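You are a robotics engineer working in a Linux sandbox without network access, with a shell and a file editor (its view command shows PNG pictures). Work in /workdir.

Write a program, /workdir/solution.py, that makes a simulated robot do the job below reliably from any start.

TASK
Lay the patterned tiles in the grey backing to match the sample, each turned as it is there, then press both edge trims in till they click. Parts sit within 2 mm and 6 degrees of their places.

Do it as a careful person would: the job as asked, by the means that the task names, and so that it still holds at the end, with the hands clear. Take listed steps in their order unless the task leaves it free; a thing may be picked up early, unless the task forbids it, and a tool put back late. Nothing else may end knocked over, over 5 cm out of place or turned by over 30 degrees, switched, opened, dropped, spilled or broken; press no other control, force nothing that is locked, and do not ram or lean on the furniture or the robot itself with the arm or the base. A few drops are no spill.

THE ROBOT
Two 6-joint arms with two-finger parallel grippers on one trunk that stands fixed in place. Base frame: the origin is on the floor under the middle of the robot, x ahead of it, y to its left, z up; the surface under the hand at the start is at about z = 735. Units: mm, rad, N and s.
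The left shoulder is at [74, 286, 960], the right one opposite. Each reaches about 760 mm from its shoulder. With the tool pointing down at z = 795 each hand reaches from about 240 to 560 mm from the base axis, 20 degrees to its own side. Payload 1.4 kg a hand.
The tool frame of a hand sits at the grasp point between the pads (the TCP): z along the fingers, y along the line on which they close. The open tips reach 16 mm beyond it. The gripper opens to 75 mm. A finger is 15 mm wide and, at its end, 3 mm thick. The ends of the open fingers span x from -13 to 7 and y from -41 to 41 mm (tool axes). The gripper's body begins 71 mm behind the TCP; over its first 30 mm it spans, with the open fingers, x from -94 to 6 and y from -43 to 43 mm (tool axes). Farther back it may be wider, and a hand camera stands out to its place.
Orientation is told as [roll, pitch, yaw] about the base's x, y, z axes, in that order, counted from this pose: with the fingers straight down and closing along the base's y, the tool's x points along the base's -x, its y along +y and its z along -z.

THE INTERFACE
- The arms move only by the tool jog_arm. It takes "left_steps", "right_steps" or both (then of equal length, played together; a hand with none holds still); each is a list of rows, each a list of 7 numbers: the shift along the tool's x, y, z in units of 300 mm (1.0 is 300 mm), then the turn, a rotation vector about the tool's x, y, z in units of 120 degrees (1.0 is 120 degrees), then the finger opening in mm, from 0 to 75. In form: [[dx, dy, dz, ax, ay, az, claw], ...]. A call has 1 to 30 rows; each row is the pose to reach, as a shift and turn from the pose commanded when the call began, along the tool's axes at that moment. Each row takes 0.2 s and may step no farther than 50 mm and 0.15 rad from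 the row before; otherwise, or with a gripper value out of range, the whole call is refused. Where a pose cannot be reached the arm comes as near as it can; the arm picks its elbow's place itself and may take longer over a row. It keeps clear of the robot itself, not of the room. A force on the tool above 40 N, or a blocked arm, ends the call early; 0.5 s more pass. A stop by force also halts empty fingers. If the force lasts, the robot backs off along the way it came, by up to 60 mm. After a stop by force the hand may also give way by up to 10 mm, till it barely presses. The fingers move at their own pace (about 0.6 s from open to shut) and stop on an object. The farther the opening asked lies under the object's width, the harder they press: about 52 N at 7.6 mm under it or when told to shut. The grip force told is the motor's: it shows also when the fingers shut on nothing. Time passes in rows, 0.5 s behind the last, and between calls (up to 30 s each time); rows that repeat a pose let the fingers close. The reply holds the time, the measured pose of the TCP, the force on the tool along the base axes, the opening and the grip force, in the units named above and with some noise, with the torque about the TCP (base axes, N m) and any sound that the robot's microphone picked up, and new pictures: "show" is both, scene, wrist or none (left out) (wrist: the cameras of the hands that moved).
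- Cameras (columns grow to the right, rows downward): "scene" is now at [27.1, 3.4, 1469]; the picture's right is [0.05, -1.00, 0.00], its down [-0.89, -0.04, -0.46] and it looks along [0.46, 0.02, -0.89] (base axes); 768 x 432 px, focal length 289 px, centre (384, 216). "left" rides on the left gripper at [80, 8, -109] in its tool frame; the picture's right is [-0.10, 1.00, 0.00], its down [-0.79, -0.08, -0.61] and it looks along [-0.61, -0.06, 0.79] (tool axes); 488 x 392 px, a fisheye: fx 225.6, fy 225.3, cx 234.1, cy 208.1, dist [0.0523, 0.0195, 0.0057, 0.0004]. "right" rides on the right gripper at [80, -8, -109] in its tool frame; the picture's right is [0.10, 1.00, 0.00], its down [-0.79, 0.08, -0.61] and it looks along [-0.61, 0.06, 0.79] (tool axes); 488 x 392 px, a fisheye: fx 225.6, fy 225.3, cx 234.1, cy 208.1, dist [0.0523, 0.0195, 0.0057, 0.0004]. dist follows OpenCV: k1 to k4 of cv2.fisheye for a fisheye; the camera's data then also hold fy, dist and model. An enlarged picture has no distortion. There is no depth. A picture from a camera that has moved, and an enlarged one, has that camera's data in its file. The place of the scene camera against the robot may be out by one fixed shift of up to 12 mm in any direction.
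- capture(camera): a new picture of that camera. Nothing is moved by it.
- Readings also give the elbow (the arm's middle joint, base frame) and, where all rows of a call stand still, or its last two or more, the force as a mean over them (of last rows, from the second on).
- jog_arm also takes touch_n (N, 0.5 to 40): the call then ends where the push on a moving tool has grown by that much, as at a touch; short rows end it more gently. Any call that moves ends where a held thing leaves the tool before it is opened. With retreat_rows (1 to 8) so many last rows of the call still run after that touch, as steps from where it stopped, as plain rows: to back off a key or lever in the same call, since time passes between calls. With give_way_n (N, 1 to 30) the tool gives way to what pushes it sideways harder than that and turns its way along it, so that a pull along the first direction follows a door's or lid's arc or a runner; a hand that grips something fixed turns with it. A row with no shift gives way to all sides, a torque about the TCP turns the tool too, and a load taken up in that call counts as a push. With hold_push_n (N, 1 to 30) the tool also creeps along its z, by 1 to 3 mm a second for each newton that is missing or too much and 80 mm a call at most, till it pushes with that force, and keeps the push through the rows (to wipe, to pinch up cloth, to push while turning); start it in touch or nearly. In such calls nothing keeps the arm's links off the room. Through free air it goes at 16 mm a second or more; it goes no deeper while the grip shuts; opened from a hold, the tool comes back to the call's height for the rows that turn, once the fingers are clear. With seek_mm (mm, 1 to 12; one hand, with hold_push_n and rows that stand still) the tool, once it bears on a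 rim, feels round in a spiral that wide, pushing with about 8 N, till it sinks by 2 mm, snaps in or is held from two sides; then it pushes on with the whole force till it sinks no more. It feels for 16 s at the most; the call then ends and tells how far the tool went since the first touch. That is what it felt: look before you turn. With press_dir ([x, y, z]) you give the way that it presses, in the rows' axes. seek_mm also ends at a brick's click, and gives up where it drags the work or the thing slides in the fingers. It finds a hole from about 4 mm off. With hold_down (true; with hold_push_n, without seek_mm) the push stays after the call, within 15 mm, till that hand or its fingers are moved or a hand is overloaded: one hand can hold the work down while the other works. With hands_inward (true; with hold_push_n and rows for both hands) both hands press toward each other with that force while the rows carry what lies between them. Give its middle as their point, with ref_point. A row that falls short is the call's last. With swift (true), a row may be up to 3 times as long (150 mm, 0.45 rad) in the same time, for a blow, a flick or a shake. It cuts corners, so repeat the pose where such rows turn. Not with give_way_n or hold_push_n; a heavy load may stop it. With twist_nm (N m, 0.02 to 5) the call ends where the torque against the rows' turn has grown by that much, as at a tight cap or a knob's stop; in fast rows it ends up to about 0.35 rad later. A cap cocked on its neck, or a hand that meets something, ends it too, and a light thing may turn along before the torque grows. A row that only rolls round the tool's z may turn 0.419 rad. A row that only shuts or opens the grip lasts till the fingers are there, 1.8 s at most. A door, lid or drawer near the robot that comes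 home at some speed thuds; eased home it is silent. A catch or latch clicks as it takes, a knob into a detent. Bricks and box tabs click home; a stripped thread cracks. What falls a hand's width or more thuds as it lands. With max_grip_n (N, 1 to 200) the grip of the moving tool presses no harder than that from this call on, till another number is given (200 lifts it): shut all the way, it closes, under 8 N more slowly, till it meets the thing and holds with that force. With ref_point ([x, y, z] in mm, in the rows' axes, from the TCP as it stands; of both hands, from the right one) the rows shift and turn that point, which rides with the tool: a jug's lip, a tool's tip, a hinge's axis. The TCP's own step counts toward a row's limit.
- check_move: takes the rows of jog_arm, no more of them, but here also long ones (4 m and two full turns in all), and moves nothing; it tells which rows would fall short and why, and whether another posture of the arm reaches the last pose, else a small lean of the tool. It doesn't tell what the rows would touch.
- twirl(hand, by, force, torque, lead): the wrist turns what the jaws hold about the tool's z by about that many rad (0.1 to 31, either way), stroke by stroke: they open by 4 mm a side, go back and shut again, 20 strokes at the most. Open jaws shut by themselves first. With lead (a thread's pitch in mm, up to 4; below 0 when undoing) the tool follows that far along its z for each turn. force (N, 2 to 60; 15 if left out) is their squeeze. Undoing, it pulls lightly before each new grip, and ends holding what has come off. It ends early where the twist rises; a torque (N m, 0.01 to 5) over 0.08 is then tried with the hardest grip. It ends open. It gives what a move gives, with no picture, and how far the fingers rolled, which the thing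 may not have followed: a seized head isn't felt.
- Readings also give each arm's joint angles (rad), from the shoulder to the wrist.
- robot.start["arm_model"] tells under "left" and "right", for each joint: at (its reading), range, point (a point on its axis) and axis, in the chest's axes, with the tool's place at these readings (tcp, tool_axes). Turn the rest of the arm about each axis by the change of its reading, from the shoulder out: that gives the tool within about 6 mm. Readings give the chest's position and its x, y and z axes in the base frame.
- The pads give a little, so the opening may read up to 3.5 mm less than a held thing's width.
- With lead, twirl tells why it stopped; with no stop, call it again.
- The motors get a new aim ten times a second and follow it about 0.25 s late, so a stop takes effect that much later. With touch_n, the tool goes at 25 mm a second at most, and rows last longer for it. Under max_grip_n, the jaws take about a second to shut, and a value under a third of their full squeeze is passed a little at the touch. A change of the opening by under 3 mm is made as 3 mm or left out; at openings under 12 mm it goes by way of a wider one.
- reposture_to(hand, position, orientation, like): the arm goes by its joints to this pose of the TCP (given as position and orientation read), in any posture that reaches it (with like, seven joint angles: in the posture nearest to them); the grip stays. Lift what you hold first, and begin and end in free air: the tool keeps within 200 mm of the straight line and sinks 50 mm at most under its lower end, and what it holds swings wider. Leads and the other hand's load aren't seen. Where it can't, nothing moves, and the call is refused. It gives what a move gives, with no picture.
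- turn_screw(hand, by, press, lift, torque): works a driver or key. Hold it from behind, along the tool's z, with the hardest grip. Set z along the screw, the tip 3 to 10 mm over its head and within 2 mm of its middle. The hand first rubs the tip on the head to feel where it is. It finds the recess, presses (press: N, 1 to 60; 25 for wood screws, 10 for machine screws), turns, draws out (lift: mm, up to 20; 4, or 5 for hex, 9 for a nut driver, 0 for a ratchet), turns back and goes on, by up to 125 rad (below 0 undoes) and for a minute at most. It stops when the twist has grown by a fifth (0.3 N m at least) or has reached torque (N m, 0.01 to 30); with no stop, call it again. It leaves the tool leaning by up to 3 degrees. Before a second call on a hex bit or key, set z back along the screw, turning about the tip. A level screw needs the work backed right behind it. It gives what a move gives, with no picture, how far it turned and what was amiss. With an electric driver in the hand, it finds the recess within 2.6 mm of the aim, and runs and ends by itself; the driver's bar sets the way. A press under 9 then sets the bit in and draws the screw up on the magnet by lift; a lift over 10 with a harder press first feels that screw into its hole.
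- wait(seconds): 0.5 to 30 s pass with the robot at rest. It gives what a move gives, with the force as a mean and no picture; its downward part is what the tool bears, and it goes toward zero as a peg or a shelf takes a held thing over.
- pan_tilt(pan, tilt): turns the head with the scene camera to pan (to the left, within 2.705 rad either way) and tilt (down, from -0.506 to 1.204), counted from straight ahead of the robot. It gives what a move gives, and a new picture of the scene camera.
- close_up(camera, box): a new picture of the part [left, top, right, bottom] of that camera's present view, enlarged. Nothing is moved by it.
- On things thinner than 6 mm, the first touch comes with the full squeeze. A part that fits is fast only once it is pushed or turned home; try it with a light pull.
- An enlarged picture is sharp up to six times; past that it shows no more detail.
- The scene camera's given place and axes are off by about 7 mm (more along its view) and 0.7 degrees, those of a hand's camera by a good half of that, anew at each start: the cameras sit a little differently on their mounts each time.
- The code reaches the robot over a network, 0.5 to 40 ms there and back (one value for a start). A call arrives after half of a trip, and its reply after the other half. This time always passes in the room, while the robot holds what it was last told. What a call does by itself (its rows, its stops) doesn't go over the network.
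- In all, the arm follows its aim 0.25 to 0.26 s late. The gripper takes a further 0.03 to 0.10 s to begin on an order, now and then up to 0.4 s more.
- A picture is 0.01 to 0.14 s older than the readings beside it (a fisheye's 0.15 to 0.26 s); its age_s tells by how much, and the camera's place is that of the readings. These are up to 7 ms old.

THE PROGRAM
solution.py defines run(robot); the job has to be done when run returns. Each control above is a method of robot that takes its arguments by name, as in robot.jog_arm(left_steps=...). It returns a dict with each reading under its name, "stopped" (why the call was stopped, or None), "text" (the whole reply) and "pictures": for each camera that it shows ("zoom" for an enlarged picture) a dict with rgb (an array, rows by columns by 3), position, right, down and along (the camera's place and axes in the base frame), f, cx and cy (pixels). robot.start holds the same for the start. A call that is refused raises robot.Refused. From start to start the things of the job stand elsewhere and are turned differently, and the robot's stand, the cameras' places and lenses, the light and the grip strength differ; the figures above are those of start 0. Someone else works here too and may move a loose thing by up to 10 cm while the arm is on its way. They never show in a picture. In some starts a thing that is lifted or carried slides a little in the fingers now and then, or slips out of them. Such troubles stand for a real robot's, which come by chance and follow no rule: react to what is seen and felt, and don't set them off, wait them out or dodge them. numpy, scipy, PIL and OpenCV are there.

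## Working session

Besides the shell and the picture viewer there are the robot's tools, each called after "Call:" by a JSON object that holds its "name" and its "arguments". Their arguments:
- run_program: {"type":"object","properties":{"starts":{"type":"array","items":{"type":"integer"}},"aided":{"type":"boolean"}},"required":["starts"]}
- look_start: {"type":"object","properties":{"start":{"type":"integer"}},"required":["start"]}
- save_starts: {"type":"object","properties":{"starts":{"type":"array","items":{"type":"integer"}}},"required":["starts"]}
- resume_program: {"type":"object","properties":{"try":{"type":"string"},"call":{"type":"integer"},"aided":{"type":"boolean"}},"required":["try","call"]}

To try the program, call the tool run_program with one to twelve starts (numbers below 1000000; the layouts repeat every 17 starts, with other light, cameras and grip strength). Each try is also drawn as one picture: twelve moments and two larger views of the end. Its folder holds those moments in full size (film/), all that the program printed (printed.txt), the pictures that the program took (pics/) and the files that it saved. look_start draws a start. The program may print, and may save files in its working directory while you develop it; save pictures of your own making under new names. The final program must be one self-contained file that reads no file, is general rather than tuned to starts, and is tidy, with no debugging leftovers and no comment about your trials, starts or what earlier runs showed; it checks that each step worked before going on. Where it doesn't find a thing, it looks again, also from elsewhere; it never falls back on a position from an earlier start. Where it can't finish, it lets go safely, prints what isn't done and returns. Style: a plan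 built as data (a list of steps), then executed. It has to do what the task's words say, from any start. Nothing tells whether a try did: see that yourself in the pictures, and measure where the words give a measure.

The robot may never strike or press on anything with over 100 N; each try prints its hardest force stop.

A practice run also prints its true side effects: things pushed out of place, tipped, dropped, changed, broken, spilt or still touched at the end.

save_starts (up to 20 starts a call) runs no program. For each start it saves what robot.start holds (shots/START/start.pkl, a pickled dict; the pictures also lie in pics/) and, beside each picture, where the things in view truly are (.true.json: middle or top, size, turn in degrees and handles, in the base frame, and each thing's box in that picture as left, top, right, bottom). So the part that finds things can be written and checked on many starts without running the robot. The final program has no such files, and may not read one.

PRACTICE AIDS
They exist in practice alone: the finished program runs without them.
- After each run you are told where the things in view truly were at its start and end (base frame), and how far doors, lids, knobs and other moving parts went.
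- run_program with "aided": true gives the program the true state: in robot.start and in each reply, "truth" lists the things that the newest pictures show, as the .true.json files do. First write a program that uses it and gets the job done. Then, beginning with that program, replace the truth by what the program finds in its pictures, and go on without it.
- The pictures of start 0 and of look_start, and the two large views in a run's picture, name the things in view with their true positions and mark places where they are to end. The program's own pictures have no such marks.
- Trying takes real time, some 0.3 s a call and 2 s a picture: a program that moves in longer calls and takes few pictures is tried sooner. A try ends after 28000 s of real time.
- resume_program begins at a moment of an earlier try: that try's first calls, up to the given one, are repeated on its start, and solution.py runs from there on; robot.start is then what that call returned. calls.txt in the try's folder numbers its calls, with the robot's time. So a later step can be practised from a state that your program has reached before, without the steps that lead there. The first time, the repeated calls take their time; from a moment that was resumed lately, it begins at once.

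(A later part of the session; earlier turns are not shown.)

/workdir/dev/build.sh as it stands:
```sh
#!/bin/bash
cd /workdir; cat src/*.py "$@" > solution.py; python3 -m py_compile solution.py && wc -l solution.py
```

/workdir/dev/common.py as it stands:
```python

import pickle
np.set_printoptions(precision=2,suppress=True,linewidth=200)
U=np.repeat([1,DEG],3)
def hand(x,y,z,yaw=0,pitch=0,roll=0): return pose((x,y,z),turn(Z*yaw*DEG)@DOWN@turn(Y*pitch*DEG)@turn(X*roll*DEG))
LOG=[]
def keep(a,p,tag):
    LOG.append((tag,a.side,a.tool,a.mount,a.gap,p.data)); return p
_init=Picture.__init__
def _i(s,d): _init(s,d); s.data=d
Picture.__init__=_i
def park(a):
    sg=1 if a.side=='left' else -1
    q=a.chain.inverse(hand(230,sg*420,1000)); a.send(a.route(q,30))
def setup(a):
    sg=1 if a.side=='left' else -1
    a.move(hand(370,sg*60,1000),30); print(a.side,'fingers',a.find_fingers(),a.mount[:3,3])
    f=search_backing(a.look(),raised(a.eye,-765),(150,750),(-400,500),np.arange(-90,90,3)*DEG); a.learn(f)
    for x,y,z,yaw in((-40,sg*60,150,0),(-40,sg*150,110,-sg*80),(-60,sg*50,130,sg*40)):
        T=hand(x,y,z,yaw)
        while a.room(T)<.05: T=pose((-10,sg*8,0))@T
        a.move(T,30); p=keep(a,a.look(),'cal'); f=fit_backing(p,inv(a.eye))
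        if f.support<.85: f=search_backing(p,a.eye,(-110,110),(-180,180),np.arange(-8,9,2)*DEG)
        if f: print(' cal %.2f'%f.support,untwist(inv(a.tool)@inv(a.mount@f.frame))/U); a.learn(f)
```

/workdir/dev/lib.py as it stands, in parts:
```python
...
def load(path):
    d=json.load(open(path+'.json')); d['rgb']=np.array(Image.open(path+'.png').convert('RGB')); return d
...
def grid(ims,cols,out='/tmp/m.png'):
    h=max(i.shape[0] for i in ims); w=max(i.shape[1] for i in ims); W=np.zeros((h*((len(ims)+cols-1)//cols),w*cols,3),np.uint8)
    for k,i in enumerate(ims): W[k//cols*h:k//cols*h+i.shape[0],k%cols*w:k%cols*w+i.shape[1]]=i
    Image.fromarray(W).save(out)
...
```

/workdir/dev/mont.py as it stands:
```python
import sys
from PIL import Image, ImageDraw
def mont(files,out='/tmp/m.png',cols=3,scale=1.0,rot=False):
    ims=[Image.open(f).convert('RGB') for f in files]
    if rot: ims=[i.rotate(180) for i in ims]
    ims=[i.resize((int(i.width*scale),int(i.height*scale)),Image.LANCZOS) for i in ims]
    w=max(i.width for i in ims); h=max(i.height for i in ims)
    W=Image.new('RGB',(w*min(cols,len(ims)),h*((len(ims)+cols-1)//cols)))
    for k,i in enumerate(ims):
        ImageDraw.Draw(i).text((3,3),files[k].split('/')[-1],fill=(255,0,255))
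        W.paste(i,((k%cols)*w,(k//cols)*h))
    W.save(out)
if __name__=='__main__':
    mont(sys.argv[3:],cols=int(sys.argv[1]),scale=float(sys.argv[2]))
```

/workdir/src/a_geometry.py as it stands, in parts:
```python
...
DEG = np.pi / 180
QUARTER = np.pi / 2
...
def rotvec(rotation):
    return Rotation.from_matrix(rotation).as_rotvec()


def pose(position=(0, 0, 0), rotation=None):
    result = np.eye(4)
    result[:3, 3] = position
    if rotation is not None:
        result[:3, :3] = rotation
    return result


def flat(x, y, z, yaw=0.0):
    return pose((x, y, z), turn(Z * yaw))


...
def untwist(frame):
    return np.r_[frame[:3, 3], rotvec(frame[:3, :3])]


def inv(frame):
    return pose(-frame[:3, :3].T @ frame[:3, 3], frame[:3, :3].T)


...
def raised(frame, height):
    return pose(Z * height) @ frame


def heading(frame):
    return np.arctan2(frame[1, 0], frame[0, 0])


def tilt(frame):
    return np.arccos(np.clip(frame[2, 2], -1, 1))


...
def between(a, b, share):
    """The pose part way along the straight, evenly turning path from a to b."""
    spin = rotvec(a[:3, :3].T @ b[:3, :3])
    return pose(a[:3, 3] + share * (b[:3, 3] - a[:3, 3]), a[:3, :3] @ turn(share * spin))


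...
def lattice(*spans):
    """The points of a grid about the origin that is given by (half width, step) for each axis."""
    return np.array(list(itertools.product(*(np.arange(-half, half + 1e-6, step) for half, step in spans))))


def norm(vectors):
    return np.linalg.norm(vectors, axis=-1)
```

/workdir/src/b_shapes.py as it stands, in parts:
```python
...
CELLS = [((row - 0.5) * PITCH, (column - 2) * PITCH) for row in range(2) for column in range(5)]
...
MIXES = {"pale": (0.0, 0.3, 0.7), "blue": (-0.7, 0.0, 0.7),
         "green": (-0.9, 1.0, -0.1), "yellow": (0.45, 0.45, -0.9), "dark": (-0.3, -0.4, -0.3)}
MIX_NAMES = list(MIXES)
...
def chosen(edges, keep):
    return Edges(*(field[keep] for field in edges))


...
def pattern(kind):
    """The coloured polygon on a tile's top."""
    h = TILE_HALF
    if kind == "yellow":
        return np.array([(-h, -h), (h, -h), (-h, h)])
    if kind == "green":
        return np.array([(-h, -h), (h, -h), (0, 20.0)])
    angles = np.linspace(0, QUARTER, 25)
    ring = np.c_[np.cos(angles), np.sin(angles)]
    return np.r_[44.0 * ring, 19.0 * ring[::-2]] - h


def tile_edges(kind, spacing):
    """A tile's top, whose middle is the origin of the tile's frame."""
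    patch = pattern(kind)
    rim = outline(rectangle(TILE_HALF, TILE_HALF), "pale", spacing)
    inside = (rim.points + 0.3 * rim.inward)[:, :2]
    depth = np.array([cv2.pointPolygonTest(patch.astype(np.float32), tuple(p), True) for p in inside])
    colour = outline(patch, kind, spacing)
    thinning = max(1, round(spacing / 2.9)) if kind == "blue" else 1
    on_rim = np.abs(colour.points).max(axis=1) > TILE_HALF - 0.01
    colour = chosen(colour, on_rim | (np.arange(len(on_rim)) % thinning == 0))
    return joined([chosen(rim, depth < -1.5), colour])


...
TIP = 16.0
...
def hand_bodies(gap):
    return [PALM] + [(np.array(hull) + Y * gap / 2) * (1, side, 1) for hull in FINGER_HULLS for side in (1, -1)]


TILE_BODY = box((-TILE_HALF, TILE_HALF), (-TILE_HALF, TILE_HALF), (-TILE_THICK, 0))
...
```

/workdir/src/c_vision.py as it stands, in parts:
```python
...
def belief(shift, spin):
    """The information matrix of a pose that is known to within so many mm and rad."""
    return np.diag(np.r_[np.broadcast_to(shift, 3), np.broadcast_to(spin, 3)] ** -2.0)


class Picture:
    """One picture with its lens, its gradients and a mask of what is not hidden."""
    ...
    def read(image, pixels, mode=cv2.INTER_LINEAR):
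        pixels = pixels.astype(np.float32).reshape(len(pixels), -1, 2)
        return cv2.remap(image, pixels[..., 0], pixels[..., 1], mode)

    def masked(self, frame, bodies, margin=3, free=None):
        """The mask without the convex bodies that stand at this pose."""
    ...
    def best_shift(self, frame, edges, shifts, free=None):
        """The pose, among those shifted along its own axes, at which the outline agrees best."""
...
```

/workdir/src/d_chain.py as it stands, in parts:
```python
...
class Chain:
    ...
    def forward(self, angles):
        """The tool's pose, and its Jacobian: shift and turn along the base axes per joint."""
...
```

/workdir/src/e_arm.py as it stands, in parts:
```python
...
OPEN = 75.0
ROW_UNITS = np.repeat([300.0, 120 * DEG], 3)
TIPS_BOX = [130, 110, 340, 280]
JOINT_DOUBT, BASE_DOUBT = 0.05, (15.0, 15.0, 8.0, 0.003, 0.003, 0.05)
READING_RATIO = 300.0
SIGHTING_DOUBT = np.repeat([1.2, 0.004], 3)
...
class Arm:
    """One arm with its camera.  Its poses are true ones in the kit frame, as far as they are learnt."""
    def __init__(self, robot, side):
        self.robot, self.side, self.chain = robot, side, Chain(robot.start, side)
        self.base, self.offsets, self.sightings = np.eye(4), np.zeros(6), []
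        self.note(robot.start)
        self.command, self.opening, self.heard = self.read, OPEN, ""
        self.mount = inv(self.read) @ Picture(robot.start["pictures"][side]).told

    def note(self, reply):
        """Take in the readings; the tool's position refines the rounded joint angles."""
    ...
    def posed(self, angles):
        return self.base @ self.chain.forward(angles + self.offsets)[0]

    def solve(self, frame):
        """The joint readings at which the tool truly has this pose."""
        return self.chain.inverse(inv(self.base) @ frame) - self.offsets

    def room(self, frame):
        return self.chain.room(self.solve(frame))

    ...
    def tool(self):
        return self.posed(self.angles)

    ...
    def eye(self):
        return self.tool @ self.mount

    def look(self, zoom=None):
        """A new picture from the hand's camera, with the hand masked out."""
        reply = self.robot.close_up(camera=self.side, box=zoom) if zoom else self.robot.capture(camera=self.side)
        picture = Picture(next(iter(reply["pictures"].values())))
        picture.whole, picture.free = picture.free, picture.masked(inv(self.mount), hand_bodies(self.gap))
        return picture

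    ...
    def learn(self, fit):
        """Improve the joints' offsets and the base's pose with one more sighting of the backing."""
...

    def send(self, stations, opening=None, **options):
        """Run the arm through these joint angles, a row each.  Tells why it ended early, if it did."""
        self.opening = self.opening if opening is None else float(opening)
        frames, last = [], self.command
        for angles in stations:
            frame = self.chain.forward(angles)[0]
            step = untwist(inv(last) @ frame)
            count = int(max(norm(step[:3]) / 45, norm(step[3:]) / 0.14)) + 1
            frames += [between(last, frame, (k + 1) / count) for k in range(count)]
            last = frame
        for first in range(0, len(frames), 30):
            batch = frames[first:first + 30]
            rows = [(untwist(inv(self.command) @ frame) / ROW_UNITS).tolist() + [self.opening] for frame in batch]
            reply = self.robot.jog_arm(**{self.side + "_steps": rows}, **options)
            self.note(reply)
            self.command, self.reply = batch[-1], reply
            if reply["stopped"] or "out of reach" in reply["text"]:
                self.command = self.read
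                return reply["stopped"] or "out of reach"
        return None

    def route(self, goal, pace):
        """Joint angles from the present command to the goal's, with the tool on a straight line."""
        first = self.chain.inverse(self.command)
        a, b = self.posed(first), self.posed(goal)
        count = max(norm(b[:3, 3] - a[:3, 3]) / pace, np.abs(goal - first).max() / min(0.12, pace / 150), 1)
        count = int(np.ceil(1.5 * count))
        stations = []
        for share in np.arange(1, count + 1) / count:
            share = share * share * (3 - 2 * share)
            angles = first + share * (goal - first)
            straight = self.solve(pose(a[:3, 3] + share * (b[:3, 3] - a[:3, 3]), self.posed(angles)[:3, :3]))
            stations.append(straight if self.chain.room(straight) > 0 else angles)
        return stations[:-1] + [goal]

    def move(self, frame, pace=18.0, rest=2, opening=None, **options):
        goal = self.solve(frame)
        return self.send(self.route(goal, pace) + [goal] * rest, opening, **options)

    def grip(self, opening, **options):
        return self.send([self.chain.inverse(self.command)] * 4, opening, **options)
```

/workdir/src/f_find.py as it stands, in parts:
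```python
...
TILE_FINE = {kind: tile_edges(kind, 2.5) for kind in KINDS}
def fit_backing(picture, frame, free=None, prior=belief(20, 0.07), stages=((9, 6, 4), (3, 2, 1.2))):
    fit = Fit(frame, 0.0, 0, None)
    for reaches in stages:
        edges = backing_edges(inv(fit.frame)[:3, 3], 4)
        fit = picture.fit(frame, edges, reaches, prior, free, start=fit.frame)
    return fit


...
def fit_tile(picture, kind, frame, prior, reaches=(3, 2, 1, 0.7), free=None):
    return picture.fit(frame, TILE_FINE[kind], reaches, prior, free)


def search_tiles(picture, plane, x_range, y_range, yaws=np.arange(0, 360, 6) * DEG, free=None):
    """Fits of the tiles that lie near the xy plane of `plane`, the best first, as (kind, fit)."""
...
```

View /tmp/h.png

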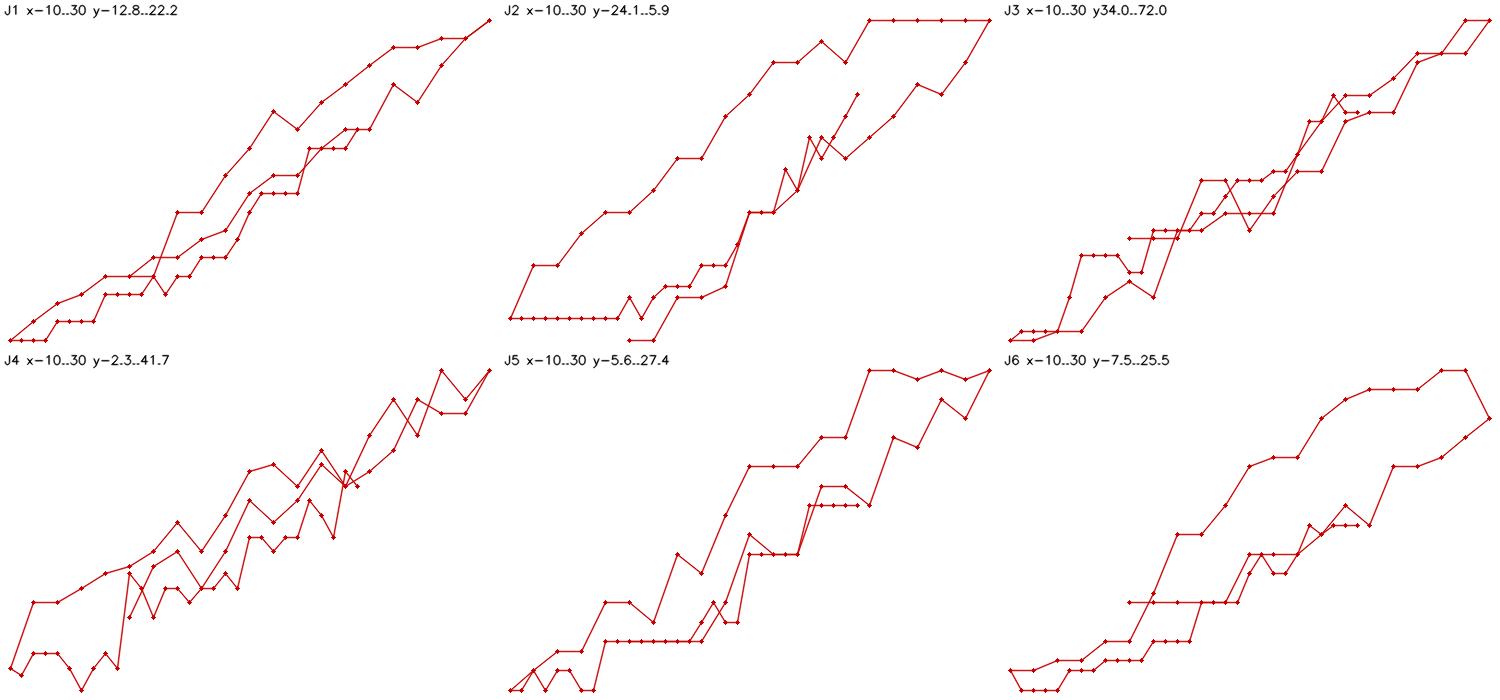

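```bash
cd /workdir; python3 - <<'EOF'
s=open('src/e_arm.py').read()
s=s.replace("READING_RATIO = 300.0","READING_RATIO = 120.0")
s=s.replace('''        self.command, self.opening, self.heard = self.read, OPEN, ""
''','''        self.opening, self.heard = OPEN, ""
''')
a=s.index('    def send(')
s=s[:a]+'''    def send(self, stations, opening=None, **options):
        """Run the arm from its present readings through these ones.  Tells why it ended early, if it did."""
        self.opening = self.opening if opening is None else float(opening)
        frames = [self.read]
        for angles in stations:
            last, frame = frames[-1], self.chain.forward(angles)[0]
            step = untwist(inv(last) @ frame)
            count = int(max(norm(step[:3]) / 45, norm(step[3:]) / 0.14)) + 1
            frames += [between(last, frame, (k + 1) / count) for k in range(count)]
        for first in range(0, len(frames) - 1, 30):
            steps = [untwist(inv(frames[first]) @ frame) / ROW_UNITS for frame in frames[first + 1:first + 31]]
            rows = [np.round(step, 7).tolist() + [self.opening] for step in steps]
            reply = self.robot.jog_arm(**{self.side + "_steps": rows}, **options)
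            self.note(reply)
            self.reply = reply
            if reply["stopped"] or "out of reach" in reply["text"]:
                return reply["stopped"] or "out of reach"
        return None

    def route(self, goal, pace):
        """Joint angles from the present ones to the goal's, with the tool on a straight line."""
        first = self.angles
        a, b = self.posed(first), self.posed(goal)
        count = max(norm(b[:3, 3] - a[:3, 3]) / pace, np.abs(goal - first).max() / min(0.12, pace / 150))
        count = int(1.5 * count) + 1
        stations = []
        for share in np.arange(1, count) / count:
            share = share * share * (3 - 2 * share)
            angles = first + share * (goal - first)
            straight = self.solve(pose(a[:3, 3] + share * (b[:3, 3] - a[:3, 3]), self.posed(angles)[:3, :3]))
            stations.append(straight if self.chain.room(straight) > 0 else angles)
        return stations + [goal]

    def move(self, frame, pace=18.0, rest=2, opening=None, **options):
        goal = self.solve(frame)
        return self.send(self.route(goal, pace) + [goal] * rest, opening, **options)

    def settle(self, frame, slack=0.5):
        """Work against the joints' friction till the readings put the tool at this pose."""
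        for attempt in range(12):
            miss = untwist(inv(self.tool) @ frame)
            TRACE.append((attempt, np.r_[frame[:3, 3] - self.tool[:3, 3], miss[3:]]))
            if max(np.abs(miss[:3]).max(), 80 * norm(miss[3:])) < slack * (1 + attempt / 10):
                return
            self.move(between(self.tool, frame, 0.85), 4, 1)

    def grip(self, opening, **options):
        return self.send([self.angles] * 4, opening, **options)

TRACE=[]
'''
open('src/e_arm.py','w').write(s)
s=open('src/b_shapes.py').read()
s=s.replace('''"yellow": (0.45, 0.45, -0.9), "dark": (-0.3, -0.4, -0.3)}''','''"yellow": (0.45, 0.45, -0.9), "dark": (-0.3, -0.4, -0.3),
         "ochre": (0.3, 0.7, -0.45)}''')
s=s.replace('''    colour = chosen(colour, on_rim |''','''    if kind == "yellow":
        colour.mix[on_rim] = MIX_NAMES.index("ochre")
    colour = chosen(colour, on_rim |''')
open('src/b_shapes.py','w').write(s)
EOF
cat > dev/e3.py <<'EOF'
def see_tile(a,kind,guess,tag,prior=None,rng=6):
    p=keep(a,a.look(TIPS_BOX),tag); T=inv(a.eye)@guess
    T=p.best_shift(T,TILE_FINE[kind],lattice((rng,1),(rng,1),(0,1)))
    f=fit_tile(p,kind,T,belief(6,.03) if prior is None else prior); return a.eye@f.frame,f,p
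def see_kit(a,p,laid,held=None,guess=np.eye(4),**kw):
    free=p.free
    for T in laid: free=p.masked(inv(a.eye)@guess@T,[TILE_BODY],3,free)
    if held is not None: free=p.masked(inv(a.mount)@held,[TILE_BODY],3,free)
    f=fit_backing(p,inv(a.eye)@guess,free,**kw); return a.eye@f.frame,f
def run(robot):
  try:
    A={n:Arm(robot,n) for n in('left','right')}; park(A['right']); a=A['left']; setup(a)
    a.move(hand(0,200,150),30); p=a.look(); f=fit_backing(p,inv(a.eye)); a.learn(f)
    tiles=[(k,a.eye@g.frame) for k,g in search_tiles(p,inv(a.eye)@flat(0,0,-4),(-130,180),(170,380))]
    print([(k,T[:3,3].round()) for k,T in tiles]); laid=[]
    jobs=[(4,(0,0),0,3.5),(3,(1.5,0),0,3.5),(9,(0,-1.5),0,3.5),(8,(-1.5,1),-15,4),(2,(0,2.5),0,3.5)]
    for (kind,T),(cell,off,pitch,depth) in zip(tiles,jobs):
        T=flat(T[0,3],T[1,3],-2,heading(T)); k=-round(heading(T)/QUARTER)
        G=flat(0,0,-depth,k*QUARTER)@hand(0,0,0,0,pitch)@pose((-1.5 if pitch==0 else -6,0,-TIP))
        a.move(raised(T@G,45),opening=68); a.move(raised(T@G,20)); a.settle(raised(T@G,20),2)
        T,f,p=see_tile(a,kind,T,'hover'); print(kind,'hover %.2f'%f.support,untwist(T)[:3],tilt(T)/DEG)
        for it in range(4):
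            a.move(T@G,8); n=len(TRACE); a.settle(T@G,.6)
            T,f,p=see_tile(a,kind,T,'low',rng=3); e=untwist(inv(a.tool)@T@G)/U; print('  low %.2f'%f.support,len(TRACE)-n,e)
            if abs(e[2])<.7 and norm(e[:2])<2: break
        a.grip(40,max_grip_n=25); print('  gap',a.gap,a.reply['left_finger_force'],a.force)
        T,f,p=see_tile(a,kind,T,'shut',rng=3); H=inv(a.tool)@T; print('  shut %.2f'%f.support,untwist(G@H)/U)
        print('  ',a.move(raised(a.tool,35),8),a.gap)
        T,f,p=see_tile(a,kind,a.tool@H,'held',rng=2); H=inv(a.tool)@T; print('  held %.2f'%f.support,untwist(G@H)/U)
        goal=flat(CELLS[cell][0]+off[0],CELLS[cell][1]+off[1],8+4.8,-k*QUARTER)
        a.move(raised(goal,22)@inv(H)); a.settle(raised(goal,15)@inv(H),2)
        K,f=see_kit(a,keep(a,a.look(),'over'),laid,H); a.learn(f); K=a.eye@f.frame; print('  kit %.2f'%f.support,f.count,untwist(K)/U)
        for it in range(6):
            a.move(K@goal@inv(H),6); n=len(TRACE); a.settle(K@goal@inv(H),.5)
            K1,f1=see_kit(a,keep(a,a.look(),'placef'),laid,H,K,stages=((3,2,1.2),))
            T,f,p=see_tile(a,kind,a.tool@H,'place',rng=2); H=inv(a.tool)@T
            K,f2=see_kit(a,p,laid,H,K1,prior=f1.information+belief(20,.1),stages=((2,1,.7),))
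            e=untwist(inv(goal)@inv(K)@T); e=np.r_[goal[:3,:3]@e[:3],goal[:3,:3]@e[3:]/DEG]
            print('  place %.2f %.2f %.2f'%(f.support,f1.support,f2.support),len(TRACE)-n,e,'fish',(inv(K1)@T-goal)[:3,3],'hand',untwist(G@H)[:3],a.force)
            if abs(e[:2]).max()<.5 and abs(e[2])<1: break
        a.grip(57); print('  ',[l for l in a.reply['text'].split('\n') if 'sound' in l or 'hear' in l])
        a.move(raised(a.tool,15),8,opening=75)
        K1,f1=see_kit(a,keep(a,a.look(),'afterf'),laid+[goal],None,K,stages=((3,2,1.2),))
        seat=flat(*CELLS[cell],8,-k*QUARTER); T,f,p=see_tile(a,kind,K1@seat,'after',rng=3)
        K,f2=see_kit(a,p,laid+[seat],None,K1,prior=f1.information+belief(20,.1),stages=((2,1,.7),))
        e=inv(K)@T; print('  RESULT %.2f'%f.support,(e-seat)[:3,3],rotvec(e[:3,:3]@seat[:3,:3].T)/DEG); laid.append(seat)
        a.move(raised(a.tool,25))
  finally: pickle.dump(LOG,open('log.pkl','wb')); pickle.dump(TRACE,open('trace.pkl','wb'))
EOF
sed -i 's/    q=a.chain.inverse(hand(230,sg\*420,1000)); a.send(a.route(q,30))/    a.send(a.route(a.chain.inverse(hand(230,sg*420,1000)),30))/' dev/common.py
dev/build.sh dev/common.py dev/e3.py
```

```text
746 solution.py
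```

Call:
{"name": "run_program", "arguments": {"starts": [11], "aided": true}}

```text
start 11: the program ran to its end; ended at 277 s after 282 calls; force stops 0; side effects: tb tile2 is still touched; picture: runs/009_start11/film.png
truly, at the start (base frame, mm): yellow patterned tile middle [385.0, -200.0, 759.0], turned 87.0 degrees; blue patterned tile middle [295.0, 250.0, 759.0], turned -93.0 degrees; green patterned tile middle [340.0, 340.0, 759.0], turned 177.0 degrees; blue patterned tile middle [340.0, -290.0, 759.0], turned -177.0 degrees; yellow patterned tile middle [385.0, 250.0, 759.0], turned -90.0 degrees; blue patterned tile middle [295.0, -200.0, 759.0], turned 3.0 degrees; yellow patterned tile middle [430.0, -290.0, 759.0], turned -93.0 degrees; green patterned tile middle [475.0, -200.0, 759.0], turned -180.0 degrees; yellow patterned tile middle [475.0, 250.0, 759.0], turned 93.0 degrees; blue patterned tile middle [430.0, 340.0, 759.0], turned 90.0 degrees; aluminium edge trim middle [495.0, 25.0, 757.0], turned -90.0 degrees; aluminium edge trim middle [540.0, 25.0, 757.0], turned -90.0 degrees; grey tile backing middle [365.0, 25.0, 758.0], turned -90.0 degrees; tiling kit board middle [465.0, 25.0, 745.0], turned -90.0 degrees; finished border sample middle [660.0, 25.0, 830.0], turned -90.0 degrees; orange work t-shirt middle [360.0, -604.0, 776.0], its own corners (two of the hem, then the upper outer ends) [[224.0, -560.0, 737.0], [360.0, -586.0, 736.0], [274.0, -681.0, 738.0], [290.0, -525.0, 736.0]], the middle of its top edge [499.0, -613.0, 744.0], 13% lying open
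truly, at the end (base frame, mm): yellow patterned tile middle [385.0, -200.0, 759.0], turned 87.0 degrees; blue patterned tile middle [338.0, 135.0, 769.0], turned -90.0 degrees; green patterned tile middle [338.0, 81.0, 769.0], turned -180.0 degrees; blue patterned tile middle [340.0, -290.0, 759.0], turned -177.0 degrees; yellow patterned tile middle [393.0, 134.0, 769.0], turned -90.0 degrees; blue patterned tile middle [295.0, -200.0, 759.0], turned 3.0 degrees; yellow patterned tile middle [430.0, -290.0, 759.0], turned -93.0 degrees; green patterned tile middle [475.0, -200.0, 759.0], turned 180.0 degrees; yellow patterned tile middle [339.0, 26.0, 769.0], turned 90.0 degrees; blue patterned tile middle [392.0, 80.0, 769.0], turned 90.0 degrees; aluminium edge trim middle [495.0, 25.0, 757.0], turned -90.0 degrees; aluminium edge trim middle [540.0, 25.0, 757.0], turned -90.0 degrees; grey tile backing middle [365.0, 26.0, 758.0], turned -90.0 degrees; tiling kit board middle [465.0, 25.0, 745.0], turned -90.0 degrees; orange work t-shirt middle [360.0, -604.0, 776.0], its own corners (two of the hem, then the upper outer ends) [[224.0, -560.0, 737.0], [360.0, -586.0, 736.0], [274.0, -681.0, 738.0], [290.0, -525.0, 736.0]], the middle of its top edge [499.0, -613.0, 744.0], 13% lying open; finished border sample middle [660.0, 25.0, 830.0], turned -90.0 degrees
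hand [ 0.1  -1.25  1.53] [-0.8  1.   0.5]
  place 0.93 0.96 0.62 2 [-0.05 -0.49 -0.04 -0.1   0.13  0.17] fish [-0.05 -0.5   0.09] hand [ 0.12 -1.16  1.38] [ 0.  -0.4 -0.4]
   []
  RESULT 0.86 [ 0.82 -1.36  1.4 ] [-2.2  -0.84  1.03]
blue hover 1.00 [ 65.26 317.48  -1.79] 0.6236161645590955
  low 0.92 2 [ 0.31 -0.12 -0.49 -0.17 -0.34  0.04]
  gap 49.0 20.7 [-0.1 -0.8  0.4]
  shut 0.93 [-0.01 -0.49  3.45  0.31 -0.3  -0.38]
   None 49.0
  held 0.92 [ 0.42 -0.62  3.84  0.4  -0.55 -0.51]
  kit 0.88 547 [ 0.72 -0.46  0.42 -0.19 -0.13  0.04]
  place 0.91 0.87 0.50 4 [ 0.02 -1.84  0.97 -0.38  0.13 -0.24] fish [ 0.01 -1.88  0.99] hand [ 0.37 -0.65  3.77] [0.9 0.8 2.3]
  place 0.91 0.87 0.51 8 [ 0.41 -1.55  1.05 -0.14  0.15 -0.18] fish [ 0.4  -1.58  1.07] hand [ 0.36 -0.65  3.78] [-1.2  0.5  2.6]
  place 0.94 0.87 0.34 5 [ 0.31  0.76  0.64 -0.02 -0.11  0.21] fish [0.31 0.74 0.65] hand [ 0.66 -0.71  4.06] [-0.9 -0.3  5.7]
  place 0.95 0.87 0.44 2 [ 0.26  0.79  0.71 -0.04 -0.07  0.08] fish [0.26 0.76 0.72] hand [ 0.77 -0.74  4.14] [-0.8  0.1  6.2]
  place 0.95 0.87 0.36 2 [ 0.24  0.75  0.73 -0.03 -0.08  0.08] fish [0.24 0.73 0.75] hand [ 0.78 -0.74  4.15] [-0.4  0.2  7.6]
  place 0.95 0.86 0.29 6 [ 0.27  0.74  0.8   0.17 -0.07  0.07] fish [0.27 0.72 0.81] hand [ 0.77 -0.74  4.15] [0.  1.2 9.3]
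   []
  RESULT 0.85 [ 0.3   0.09 -0.12] [ 0.04 -0.32  0.02]
yellow hover 1.00 [110.14 226.13  -2.28] 0.5770535399655786
  low 1.00 1 [ 0.22  0.09 -0.18 -0.22 -0.05  0.19]
  gap 49.3 21.6 [0.  0.6 0. ]
  shut 0.91 [-0.14  0.15  3.08  0.54  0.07 -0.29]
   None 49.3
  held 0.91 [-0.15  0.14  3.06  0.5   0.09 -0.27]
  kit 0.91 546 [-0.61 -0.53  0.85 -0.17 -0.01 -0.13]
  place 0.91 0.92 0.58 9 [ 0.24 -0.59  2.28 -0.26  0.01 -0.34] fish [ 0.29 -0.42  2.29] hand [-0.16  0.21  3.19] [0.4 0.1 5.7]
  place 0.92 0.92 0.57 11 [ 0.2  -0.57  2.08 -0.19  0.1   0.07] fish [ 0.25 -0.4   2.09] hand [-0.16  0.24  3.22] [ 0.2 -0.4 11.8]
  place 0.92 0.93 0.57 10 [ 0.17 -0.42  1.84 -0.02  0.07 -0.01] fish [ 0.22 -0.26  1.84] hand [-0.16  0.23  3.21] [-0.5 -0.2 19. ]
  place 0.92 0.94 0.56 10 [ 0.12 -0.28  1.79 -0.09 -0.04 -0.07] fish [ 0.17 -0.12  1.79] hand [-0.15  0.23  3.21] [ 0.2 -0.6 23.5]
  place 0.92 0.93 0.60 8 [ 0.09 -0.18  1.76 -0.24 -0.23 -0.12] fish [0.14 0.01 1.76] hand [-0.15  0.22  3.2 ] [ 0.2 -0.7 27.5]
  place 0.92 0.93 0.59 6 [ 0.15 -0.18  1.65 -0.06 -0.02 -0.07] fish [0.2  0.01 1.65] hand [-0.16  0.23  3.21] [-1.3 -0.1 30.1]
   []
  RESULT 1.00 [ 0.61 -0.26 -0.08] [0.3  0.1  0.14]
```

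```bash
cd /workdir; head -42 runs/009_start11/printed.txt; python3 - <<'EOF'
exec(open('/workdir/dev/lib.py').read())
L=pickle.load(open('runs/009_start11/log.pkl','rb'))
ims=[d['rgb'] for t,*_,d in L if t in('shut','after')]
pl=[d['rgb'] for (t,*_,d),(t2,*_) in zip(L,L[1:]) if t=='place' and t2=='afterf']
grid([x for k in range(5) for x in (ims[2*k],pl[k],ims[2*k+1])][3:],3)
EOF
```

```text
left fingers True [  79.5     7.8  -105.54]
 cal 0.96 [ 1.4  -2.56 -0.1  -0.18 -0.04  0.01]
 cal 0.99 [-3.13 -2.99  1.3  -0.37 -0.27  0.01]
 cal 0.95 [-2.31  1.75 -0.83 -0.25  0.19 -0.13]
[('blue', array([-70., 226.,  -2.])), ('green', array([-25., 315.,  -0.])), ('yellow', array([ 19., 225.,  -1.])), ('blue', array([ 64., 315.,  -1.])), ('yellow', array([110., 226.,  -2.]))]
blue hover 1.00 [-71.09 226.86  -2.08] 0.24448497540250802
  low 1.00 2 [ 0.27 -0.13 -0.88  0.04  0.16 -0.04]
  low 1.00 2 [-0.54 -1.14 -0.6  -0.32 -0.14  0.16]
  gap 49.3 21.2 [ 0.   0.3 -0.6]
  shut 1.00 [-0.06 -0.03 -0.23  0.11 -0.13 -0.16]
   None 49.3
  held 0.91 [ 0.09 -0.07 -0.38  0.15 -0.12 -0.17]
  kit 0.91 743 [-1.56 -1.3   0.01  0.02  0.05 -0.13]
  place 0.90 0.91 0.55 1 [ 0.47  0.56 -0.18 -0.01  0.1   0.19] fish [ 0.51  0.68 -0.13] hand [ 0.17 -0.07 -0.49] [0.  0.4 0.5]
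  place 0.90 0.90 0.62 5 [-0.64 -0.14 -0.59  0.05  0.12 -0.07] fish [-0.59 -0.   -0.51] hand [ 0.19 -0.05 -0.56] [0.1 0.7 0.2]
  place 0.90 0.90 0.60 5 [-0.54 -0.38  0.21 -0.02  0.17 -0.03] fish [-0.49 -0.24  0.29] hand [ 0.12 -0.05 -0.43] [ 1.  -1.6 -1.3]
  place 0.90 0.89 0.61 2 [-0.53 -0.02 -0.61  0.06 -0.03 -0.05] fish [-0.47  0.12 -0.51] hand [ 0.21 -0.05 -0.58] [ 2.4 -1.5 -0.7]
  place 0.90 0.90 0.59 3 [-0.06 -0.31 -0.01  0.03  0.03 -0.04] fish [-0.   -0.16  0.07] hand [ 0.12 -0.05 -0.43] [-0.6 -0.3 -1. ]
   []
  RESULT 0.94 [ 0.33  0.42 -0.3 ] [-0.06  0.39 -0.  ]
green hover 1.00 [-25.06 317.44  -2.01] 0.5108665048184777
  low 1.00 1 [ 0.58  0.14  0.   -0.5   0.12 -0.08]
  gap 49.3 20.7 [ 0.4 -0.6  0.5]
  shut 1.00 [-0.47  0.    2.21 -0.13 -0.21 -0.14]
   None 49.3
  held 1.00 [-0.42 -0.04  2.3  -0.04 -0.18 -0.18]
  kit 0.90 675 [-1.59 -1.85  0.64 -0.14  0.06 -0.15]
  place 1.00 0.91 0.57 6 [-0.36 -0.85 -0.03 -0.25  0.03 -0.2 ] fish [-0.28 -0.76 -0.09] hand [-0.55  0.    2.06] [ 0.7 -0.7 -0.3]
  place 1.00 0.90 0.58 3 [-0.31 -0.6   0.03 -0.15 -0.03  0.05] fish [-0.24 -0.52 -0.01] hand [-0.54  0.    2.08] [ 1.2  0.1 -0.3]
  place 1.00 0.91 0.57 2 [-0.96  0.88  0.27  0.3   0.15  0.11] fish [-0.89  0.94  0.23] hand [-0.46 -0.    2.2 ] [-2.7  1.5 -0.2]
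  place 1.00 0.90 0.57 4 [ 1.2  -1.2   0.73 -0.21 -0.26  0.03] fish [ 1.28 -1.12  0.68] hand [-0.5  -0.02  2.14] [-0.1 -0.3  1. ]
  place 0.98 0.91 0.56 7 [-0.22 -0.03 -0.78 -0.19  0.05 -0.27] fish [-0.15  0.05 -0.82] hand [-0.61 -0.01  1.95] [ 0.2  0.6 -1.1]
   []
  RESULT 1.00 [ 0.45 -0.04 -0.43] [-0.1  -0.16  0.1 ]
yellow hover 1.00 [ 19.91 226.7   -2.37] 0.7132945714892112
  low 1.00 4 [ 0.98 -1.15  0.06  0.03 -0.07  0.08]
  gap 49.3 21.9 [ 0.4 -0.3  1.5]
  shut 0.91 [ 0.13 -1.18  1.4  -0.49 -0.08 -0.28]
   None 49.3
  held 0.91 [ 0.15 -1.1   1.26 -0.3  -0.02 -0.2 ]
  kit 0.98 626 [-0.59 -0.41 -0.22  0.01  0.18 -0.04]
  place 0.91 0.97 0.63 3 [-0.62 -0.18 -0.22 -0.28  0.36  0.03] fish [-0.62 -0.19 -0.07] hand [ 0.1  -1.25  1.53] [-0.8  1.   0.5]
```

View /tmp/m.png

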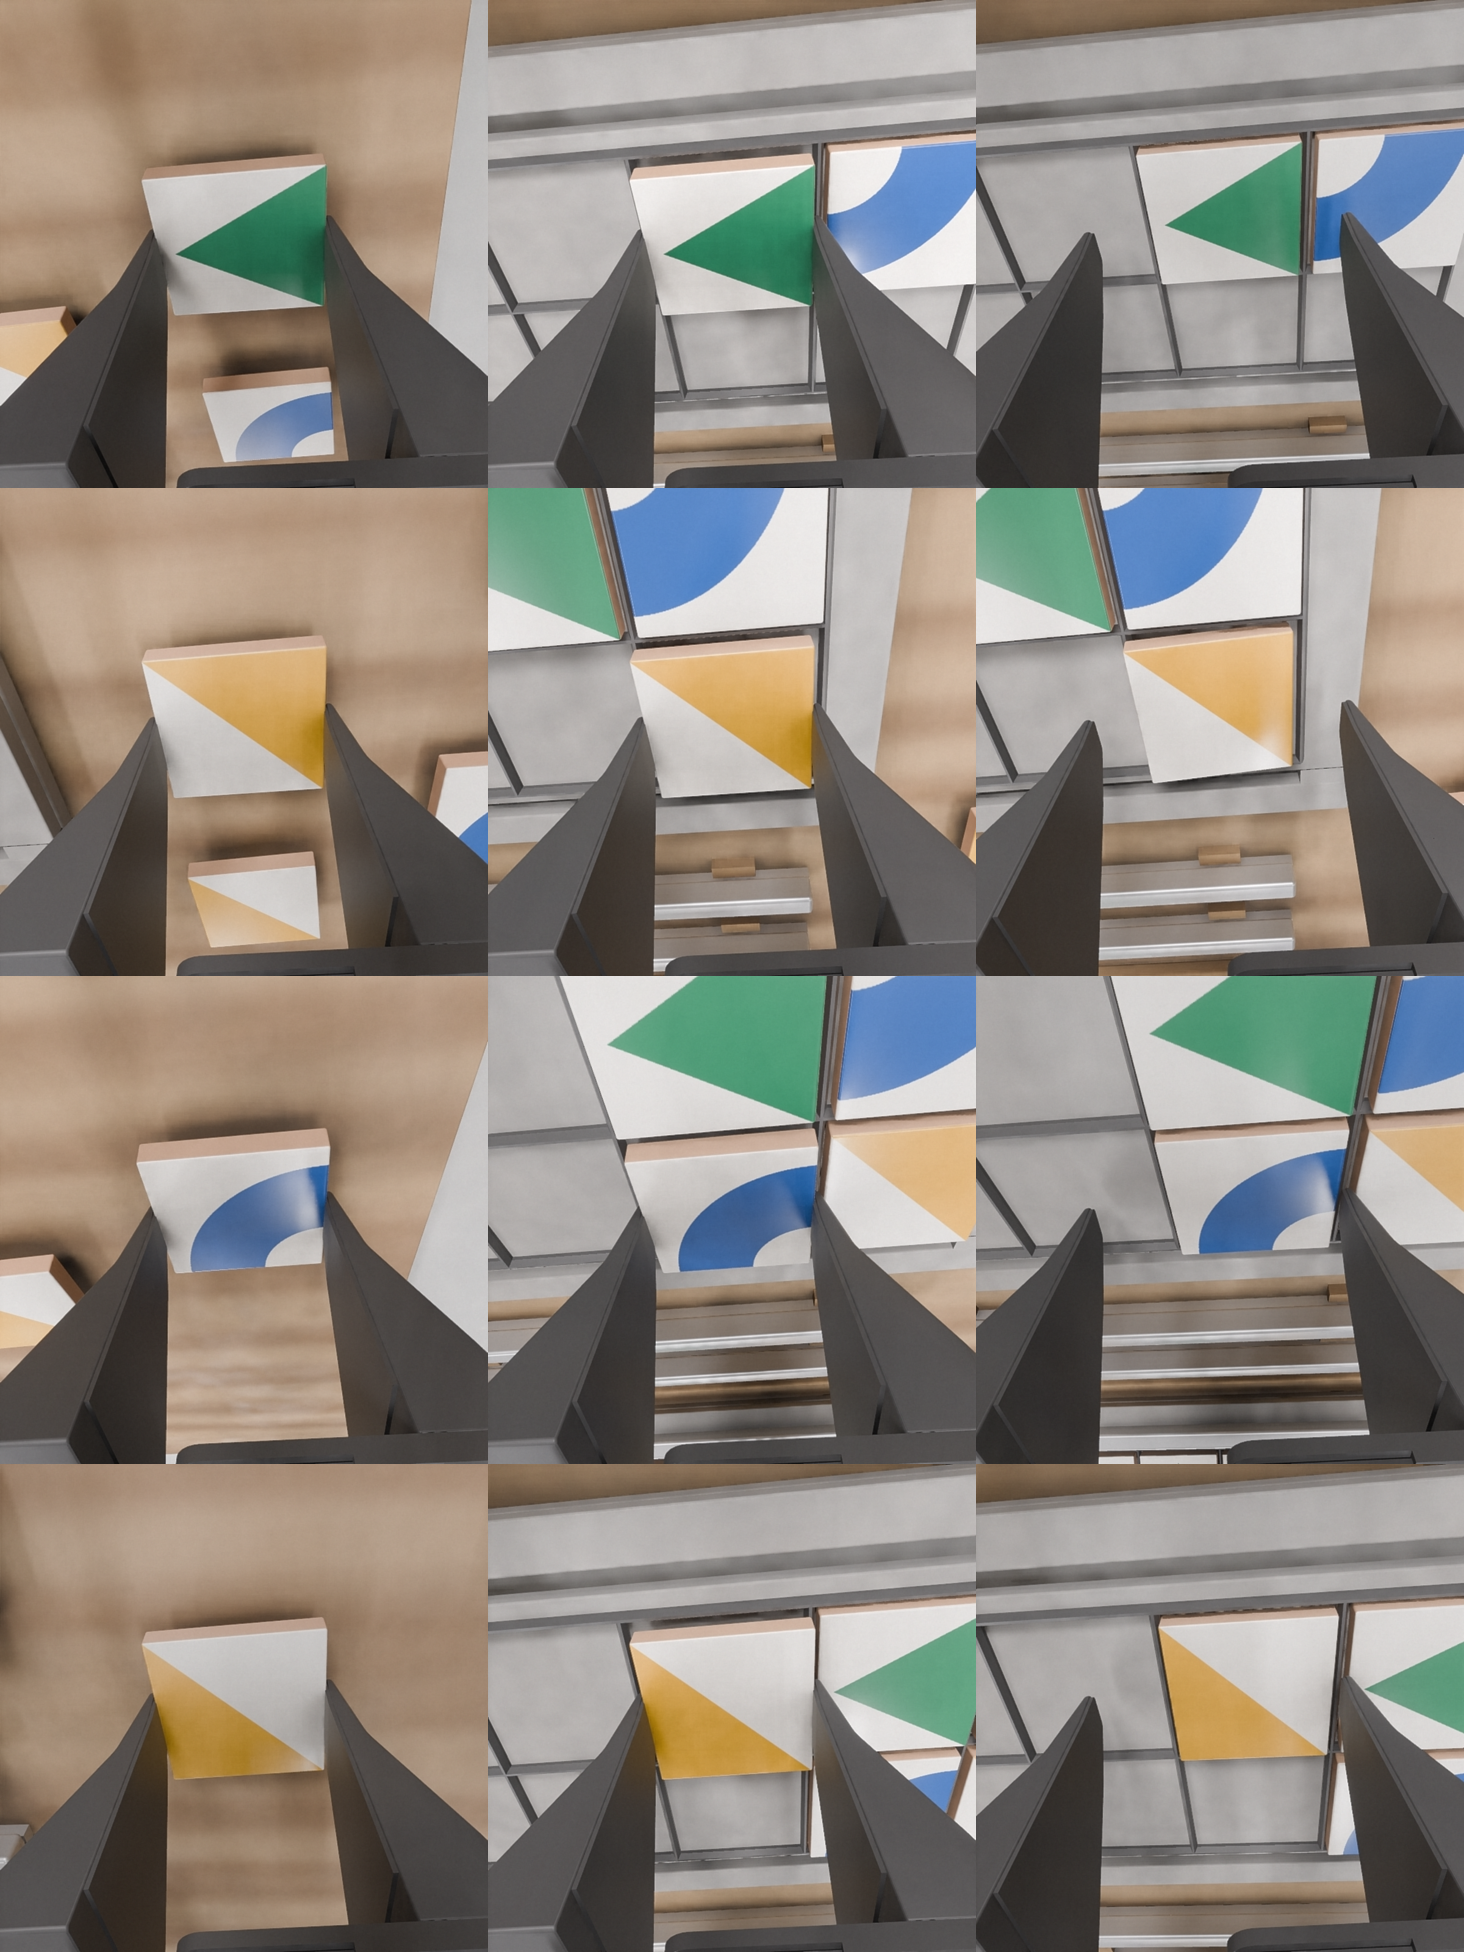

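```bash
cd /workdir; python3 - <<'EOF'
exec(open('/workdir/dev/lib.py').read())
L=pickle.load(open('runs/009_start11/log.pkl','rb'))
for (t0,_,T0,M,g0,d0),(t1,_,T1,_,g1,d1) in zip(L,L[1:]):
    if t1=='shut':
        o=[]
        for T,d,g in((T0,d0,g0),(T1,d1,g1)):
            p=Picture(d); p.free=p.masked(inv(M),hand_bodies(g)); r=search_tiles(p,inv(T@M)@flat(T[0,3],T[1,3],-2),(-60,60),(-60,60))[0][1]
            o.append((T@M@r.frame)[:3,3])
        print('tool',T1[:3,3]-T0[:3,3],'tile',o[1]-o[0],o[0])
Tr=pickle.load(open('runs/009_start11/trace.pkl','rb'))
for k,e in Tr[:60]: print(k,e[:3],e[3:]*1e3)
EOF
grep -n "" runs/009_start11/calls.txt | sed -n 60,66p | cut -c1-300
```

```text
tool [ 0.68 -0.72  0.95] tile [0.11 0.41 0.11] [-71.66 226.03  -1.67]
tool [-1.2   0.51 -1.96] tile [-0.11  0.23  0.24] [-25.43 317.39  -1.78]
tool [ 0.09 -0.12 -0.72] tile [0.02 0.89 0.53] [ 19.34 225.6   -2.21]
tool [-1.69  0.65 -1.76] tile [-0.99  1.1   0.98] [ 65.11 317.38  -1.66]
tool [-0.74  0.55 -1.83] tile [-0.62  0.3   0.92] [110.4  225.66  -2.18]
0 [ 0.36 -0.98 -0.49] [ 3.58  0.34 -2.08]
0 [0.14 0.26 0.87] [ 0.28  1.66 -1.13]
1 [0.25 0.08 0.62] [ 0.61  1.73 -0.81]
0 [ 0.13 -1.05  0.82] [-6.3  -1.78  2.86]
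1 [ 0.5  -0.53  0.47] [-5.33 -2.59  1.77]
0 [-0.62  0.08 -9.31] [-3.95 11.59 -6.3 ]
1 [-0.94 -0.19 -2.96] [ 3.45 -1.34  2.53]
2 [-1.18  1.27 -1.38] [0.8  3.13 1.08]
0 [ 0.05 -0.41 -0.19] [ 0.08 -0.    5.24]
0 [0.28 0.07 0.66] [-0.17 -1.65 -1.76]
1 [0.28 0.07 0.66] [-0.17 -1.65 -1.76]
2 [ 0.55 -0.24  0.64] [ 1.78 -1.32 -0.02]
3 [ 0.67 -0.29  0.69] [ 0.66 -2.72  0.7 ]
4 [ 0.7  -0.31  0.25] [ 1.33 -3.93  0.79]
0 [-0.09 -0.02  0.66] [-1.97  2.7  -1.84]
1 [ 1.19 -0.64  0.59] [ 0.88 -2.44  0.21]
2 [-0.98  0.69 -0.97] [-1.36  1.37 -0.11]
3 [-1.11  0.72 -0.92] [-1.85  2.27 -0.09]
4 [-0.19 -0.08 -0.21] [-1.    1.26  0.58]
0 [0.69 0.08 0.26] [-0.09 -3.04 -2.41]
1 [0.5  0.53 0.46] [ 1.32  0.31 -2.56]
0 [ 0.5  -0.41  0.62] [ 0.67 -1.07  0.84]
1 [ 0.35 -0.73  0.55] [ 0.98 -1.63 -0.16]
2 [ 0.33 -0.15 -0.08] [ 0.55 -1.36  0.62]
0 [-1.93 -0.11 -1.65] [-0.99  6.93  1.  ]
0 [-0.24  0.28 -0.23] [-3.71 -0.37 -2.28]
0 [ -1.46  -0.68 -10.79] [ 0.86  9.03 -5.06]
1 [-1.85 -0.15 -2.78] [1.78 6.25 2.59]
2 [-0.1  -0.22 -0.44] [1.82 4.52 1.33]
0 [ 0.3  -0.57  0.83] [ 0.22 -9.83  2.14]
1 [0.62 0.29 1.89] [ 2.62 -2.94  3.15]
2 [ 0.63 -0.06  1.48] [-0.69 -4.56 -4.3 ]
3 [ 0.96 -0.45  1.15] [-2.49 -1.68 -1.87]
4 [ 1.26 -0.33  0.89] [ 1.88 -0.58 -3.45]
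5 [ 0.15  0.29 -0.68] [-0.6   1.52  1.86]
0 [-0.7   1.08 -1.67] [-3.11 -1.51 -2.53]
1 [-1.09  0.7  -0.1 ] [-2.39  3.2   2.82]
2 [ 0.06  0.17 -0.05] [-1.28  0.96  2.34]
0 [ 1.96 -1.31 -0.03] [ 7.42 -5.21  0.43]
1 [-0.18 -0.39 -0.29] [3.45 0.09 2.04]
0 [-0.53  0.43 -0.36] [0.84 4.35 1.08]
1 [-0.72  0.04 -0.41] [-3.57  1.11 -4.81]
2 [ 0.14  0.99 -0.22] [-1.5   1.66 -1.81]
3 [-0.16  0.6  -0.3 ] [-1.68  1.52 -0.24]
0 [-0.84  0.2  -0.39] [-3.18  0.96  1.88]
1 [-0.74  0.2  -0.3 ] [-2.95  0.64  2.83]
2 [ 0.44 -1.1  -0.18] [ 1.48 -5.18  0.41]
3 [0.41 0.03 0.78] [ 2.41  0.29 -1.85]
4 [0.41 0.03 0.78] [ 2.41  0.29 -1.85]
5 [ 0.41 -0.24  0.78] [ 2.87  0.02 -1.42]
6 [ 0.07 -0.41  0.55] [-2.51 -3.07 -1.74]
0 [-1.46  0.06 -0.92] [-1.14  2.29 -0.36]
0 [-0.09  0.24 -0.43] [-8.52  0.41  0.38]
1 [ 0.83 -0.25  0.62] [ 1.75 -1.   -2.67]
2 [ 0.93 -0.25  0.82] [ 1.82 -1.66 -2.69]
3 [-0.43 -0.03 -0.19] [ 1.57 -0.05 -2.73]
0 [ -2.3   -0.61 -11.66] [1.46 8.86 1.51]
1 [-1.75  0.14 -3.52] [ 2.78  3.28 -0.61]
2 [-0.47 -0.13 -0.41] [2.36 3.66 0.91]
0 [0.78 0.54 0.  ] [-2.54 -0.45  0.74]
60:60 65.7 s jog_arm
61:61 70.3 s jog_arm
62:62 71.8 s jog_arm
63:63 71.8 s close_up
64:64 73.8 s jog_arm
65:65 73.8 s close_up
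66:66 76.1 s jog_arm
```

```bash
cd /workdir; python3 dev/mont.py 3 1.3 runs/004_start7/pics/{085,086,089,090,094,097,103,106}_zoom.png runs/003_start7/pics/028_zoom.png
```

```text
(no output)
```

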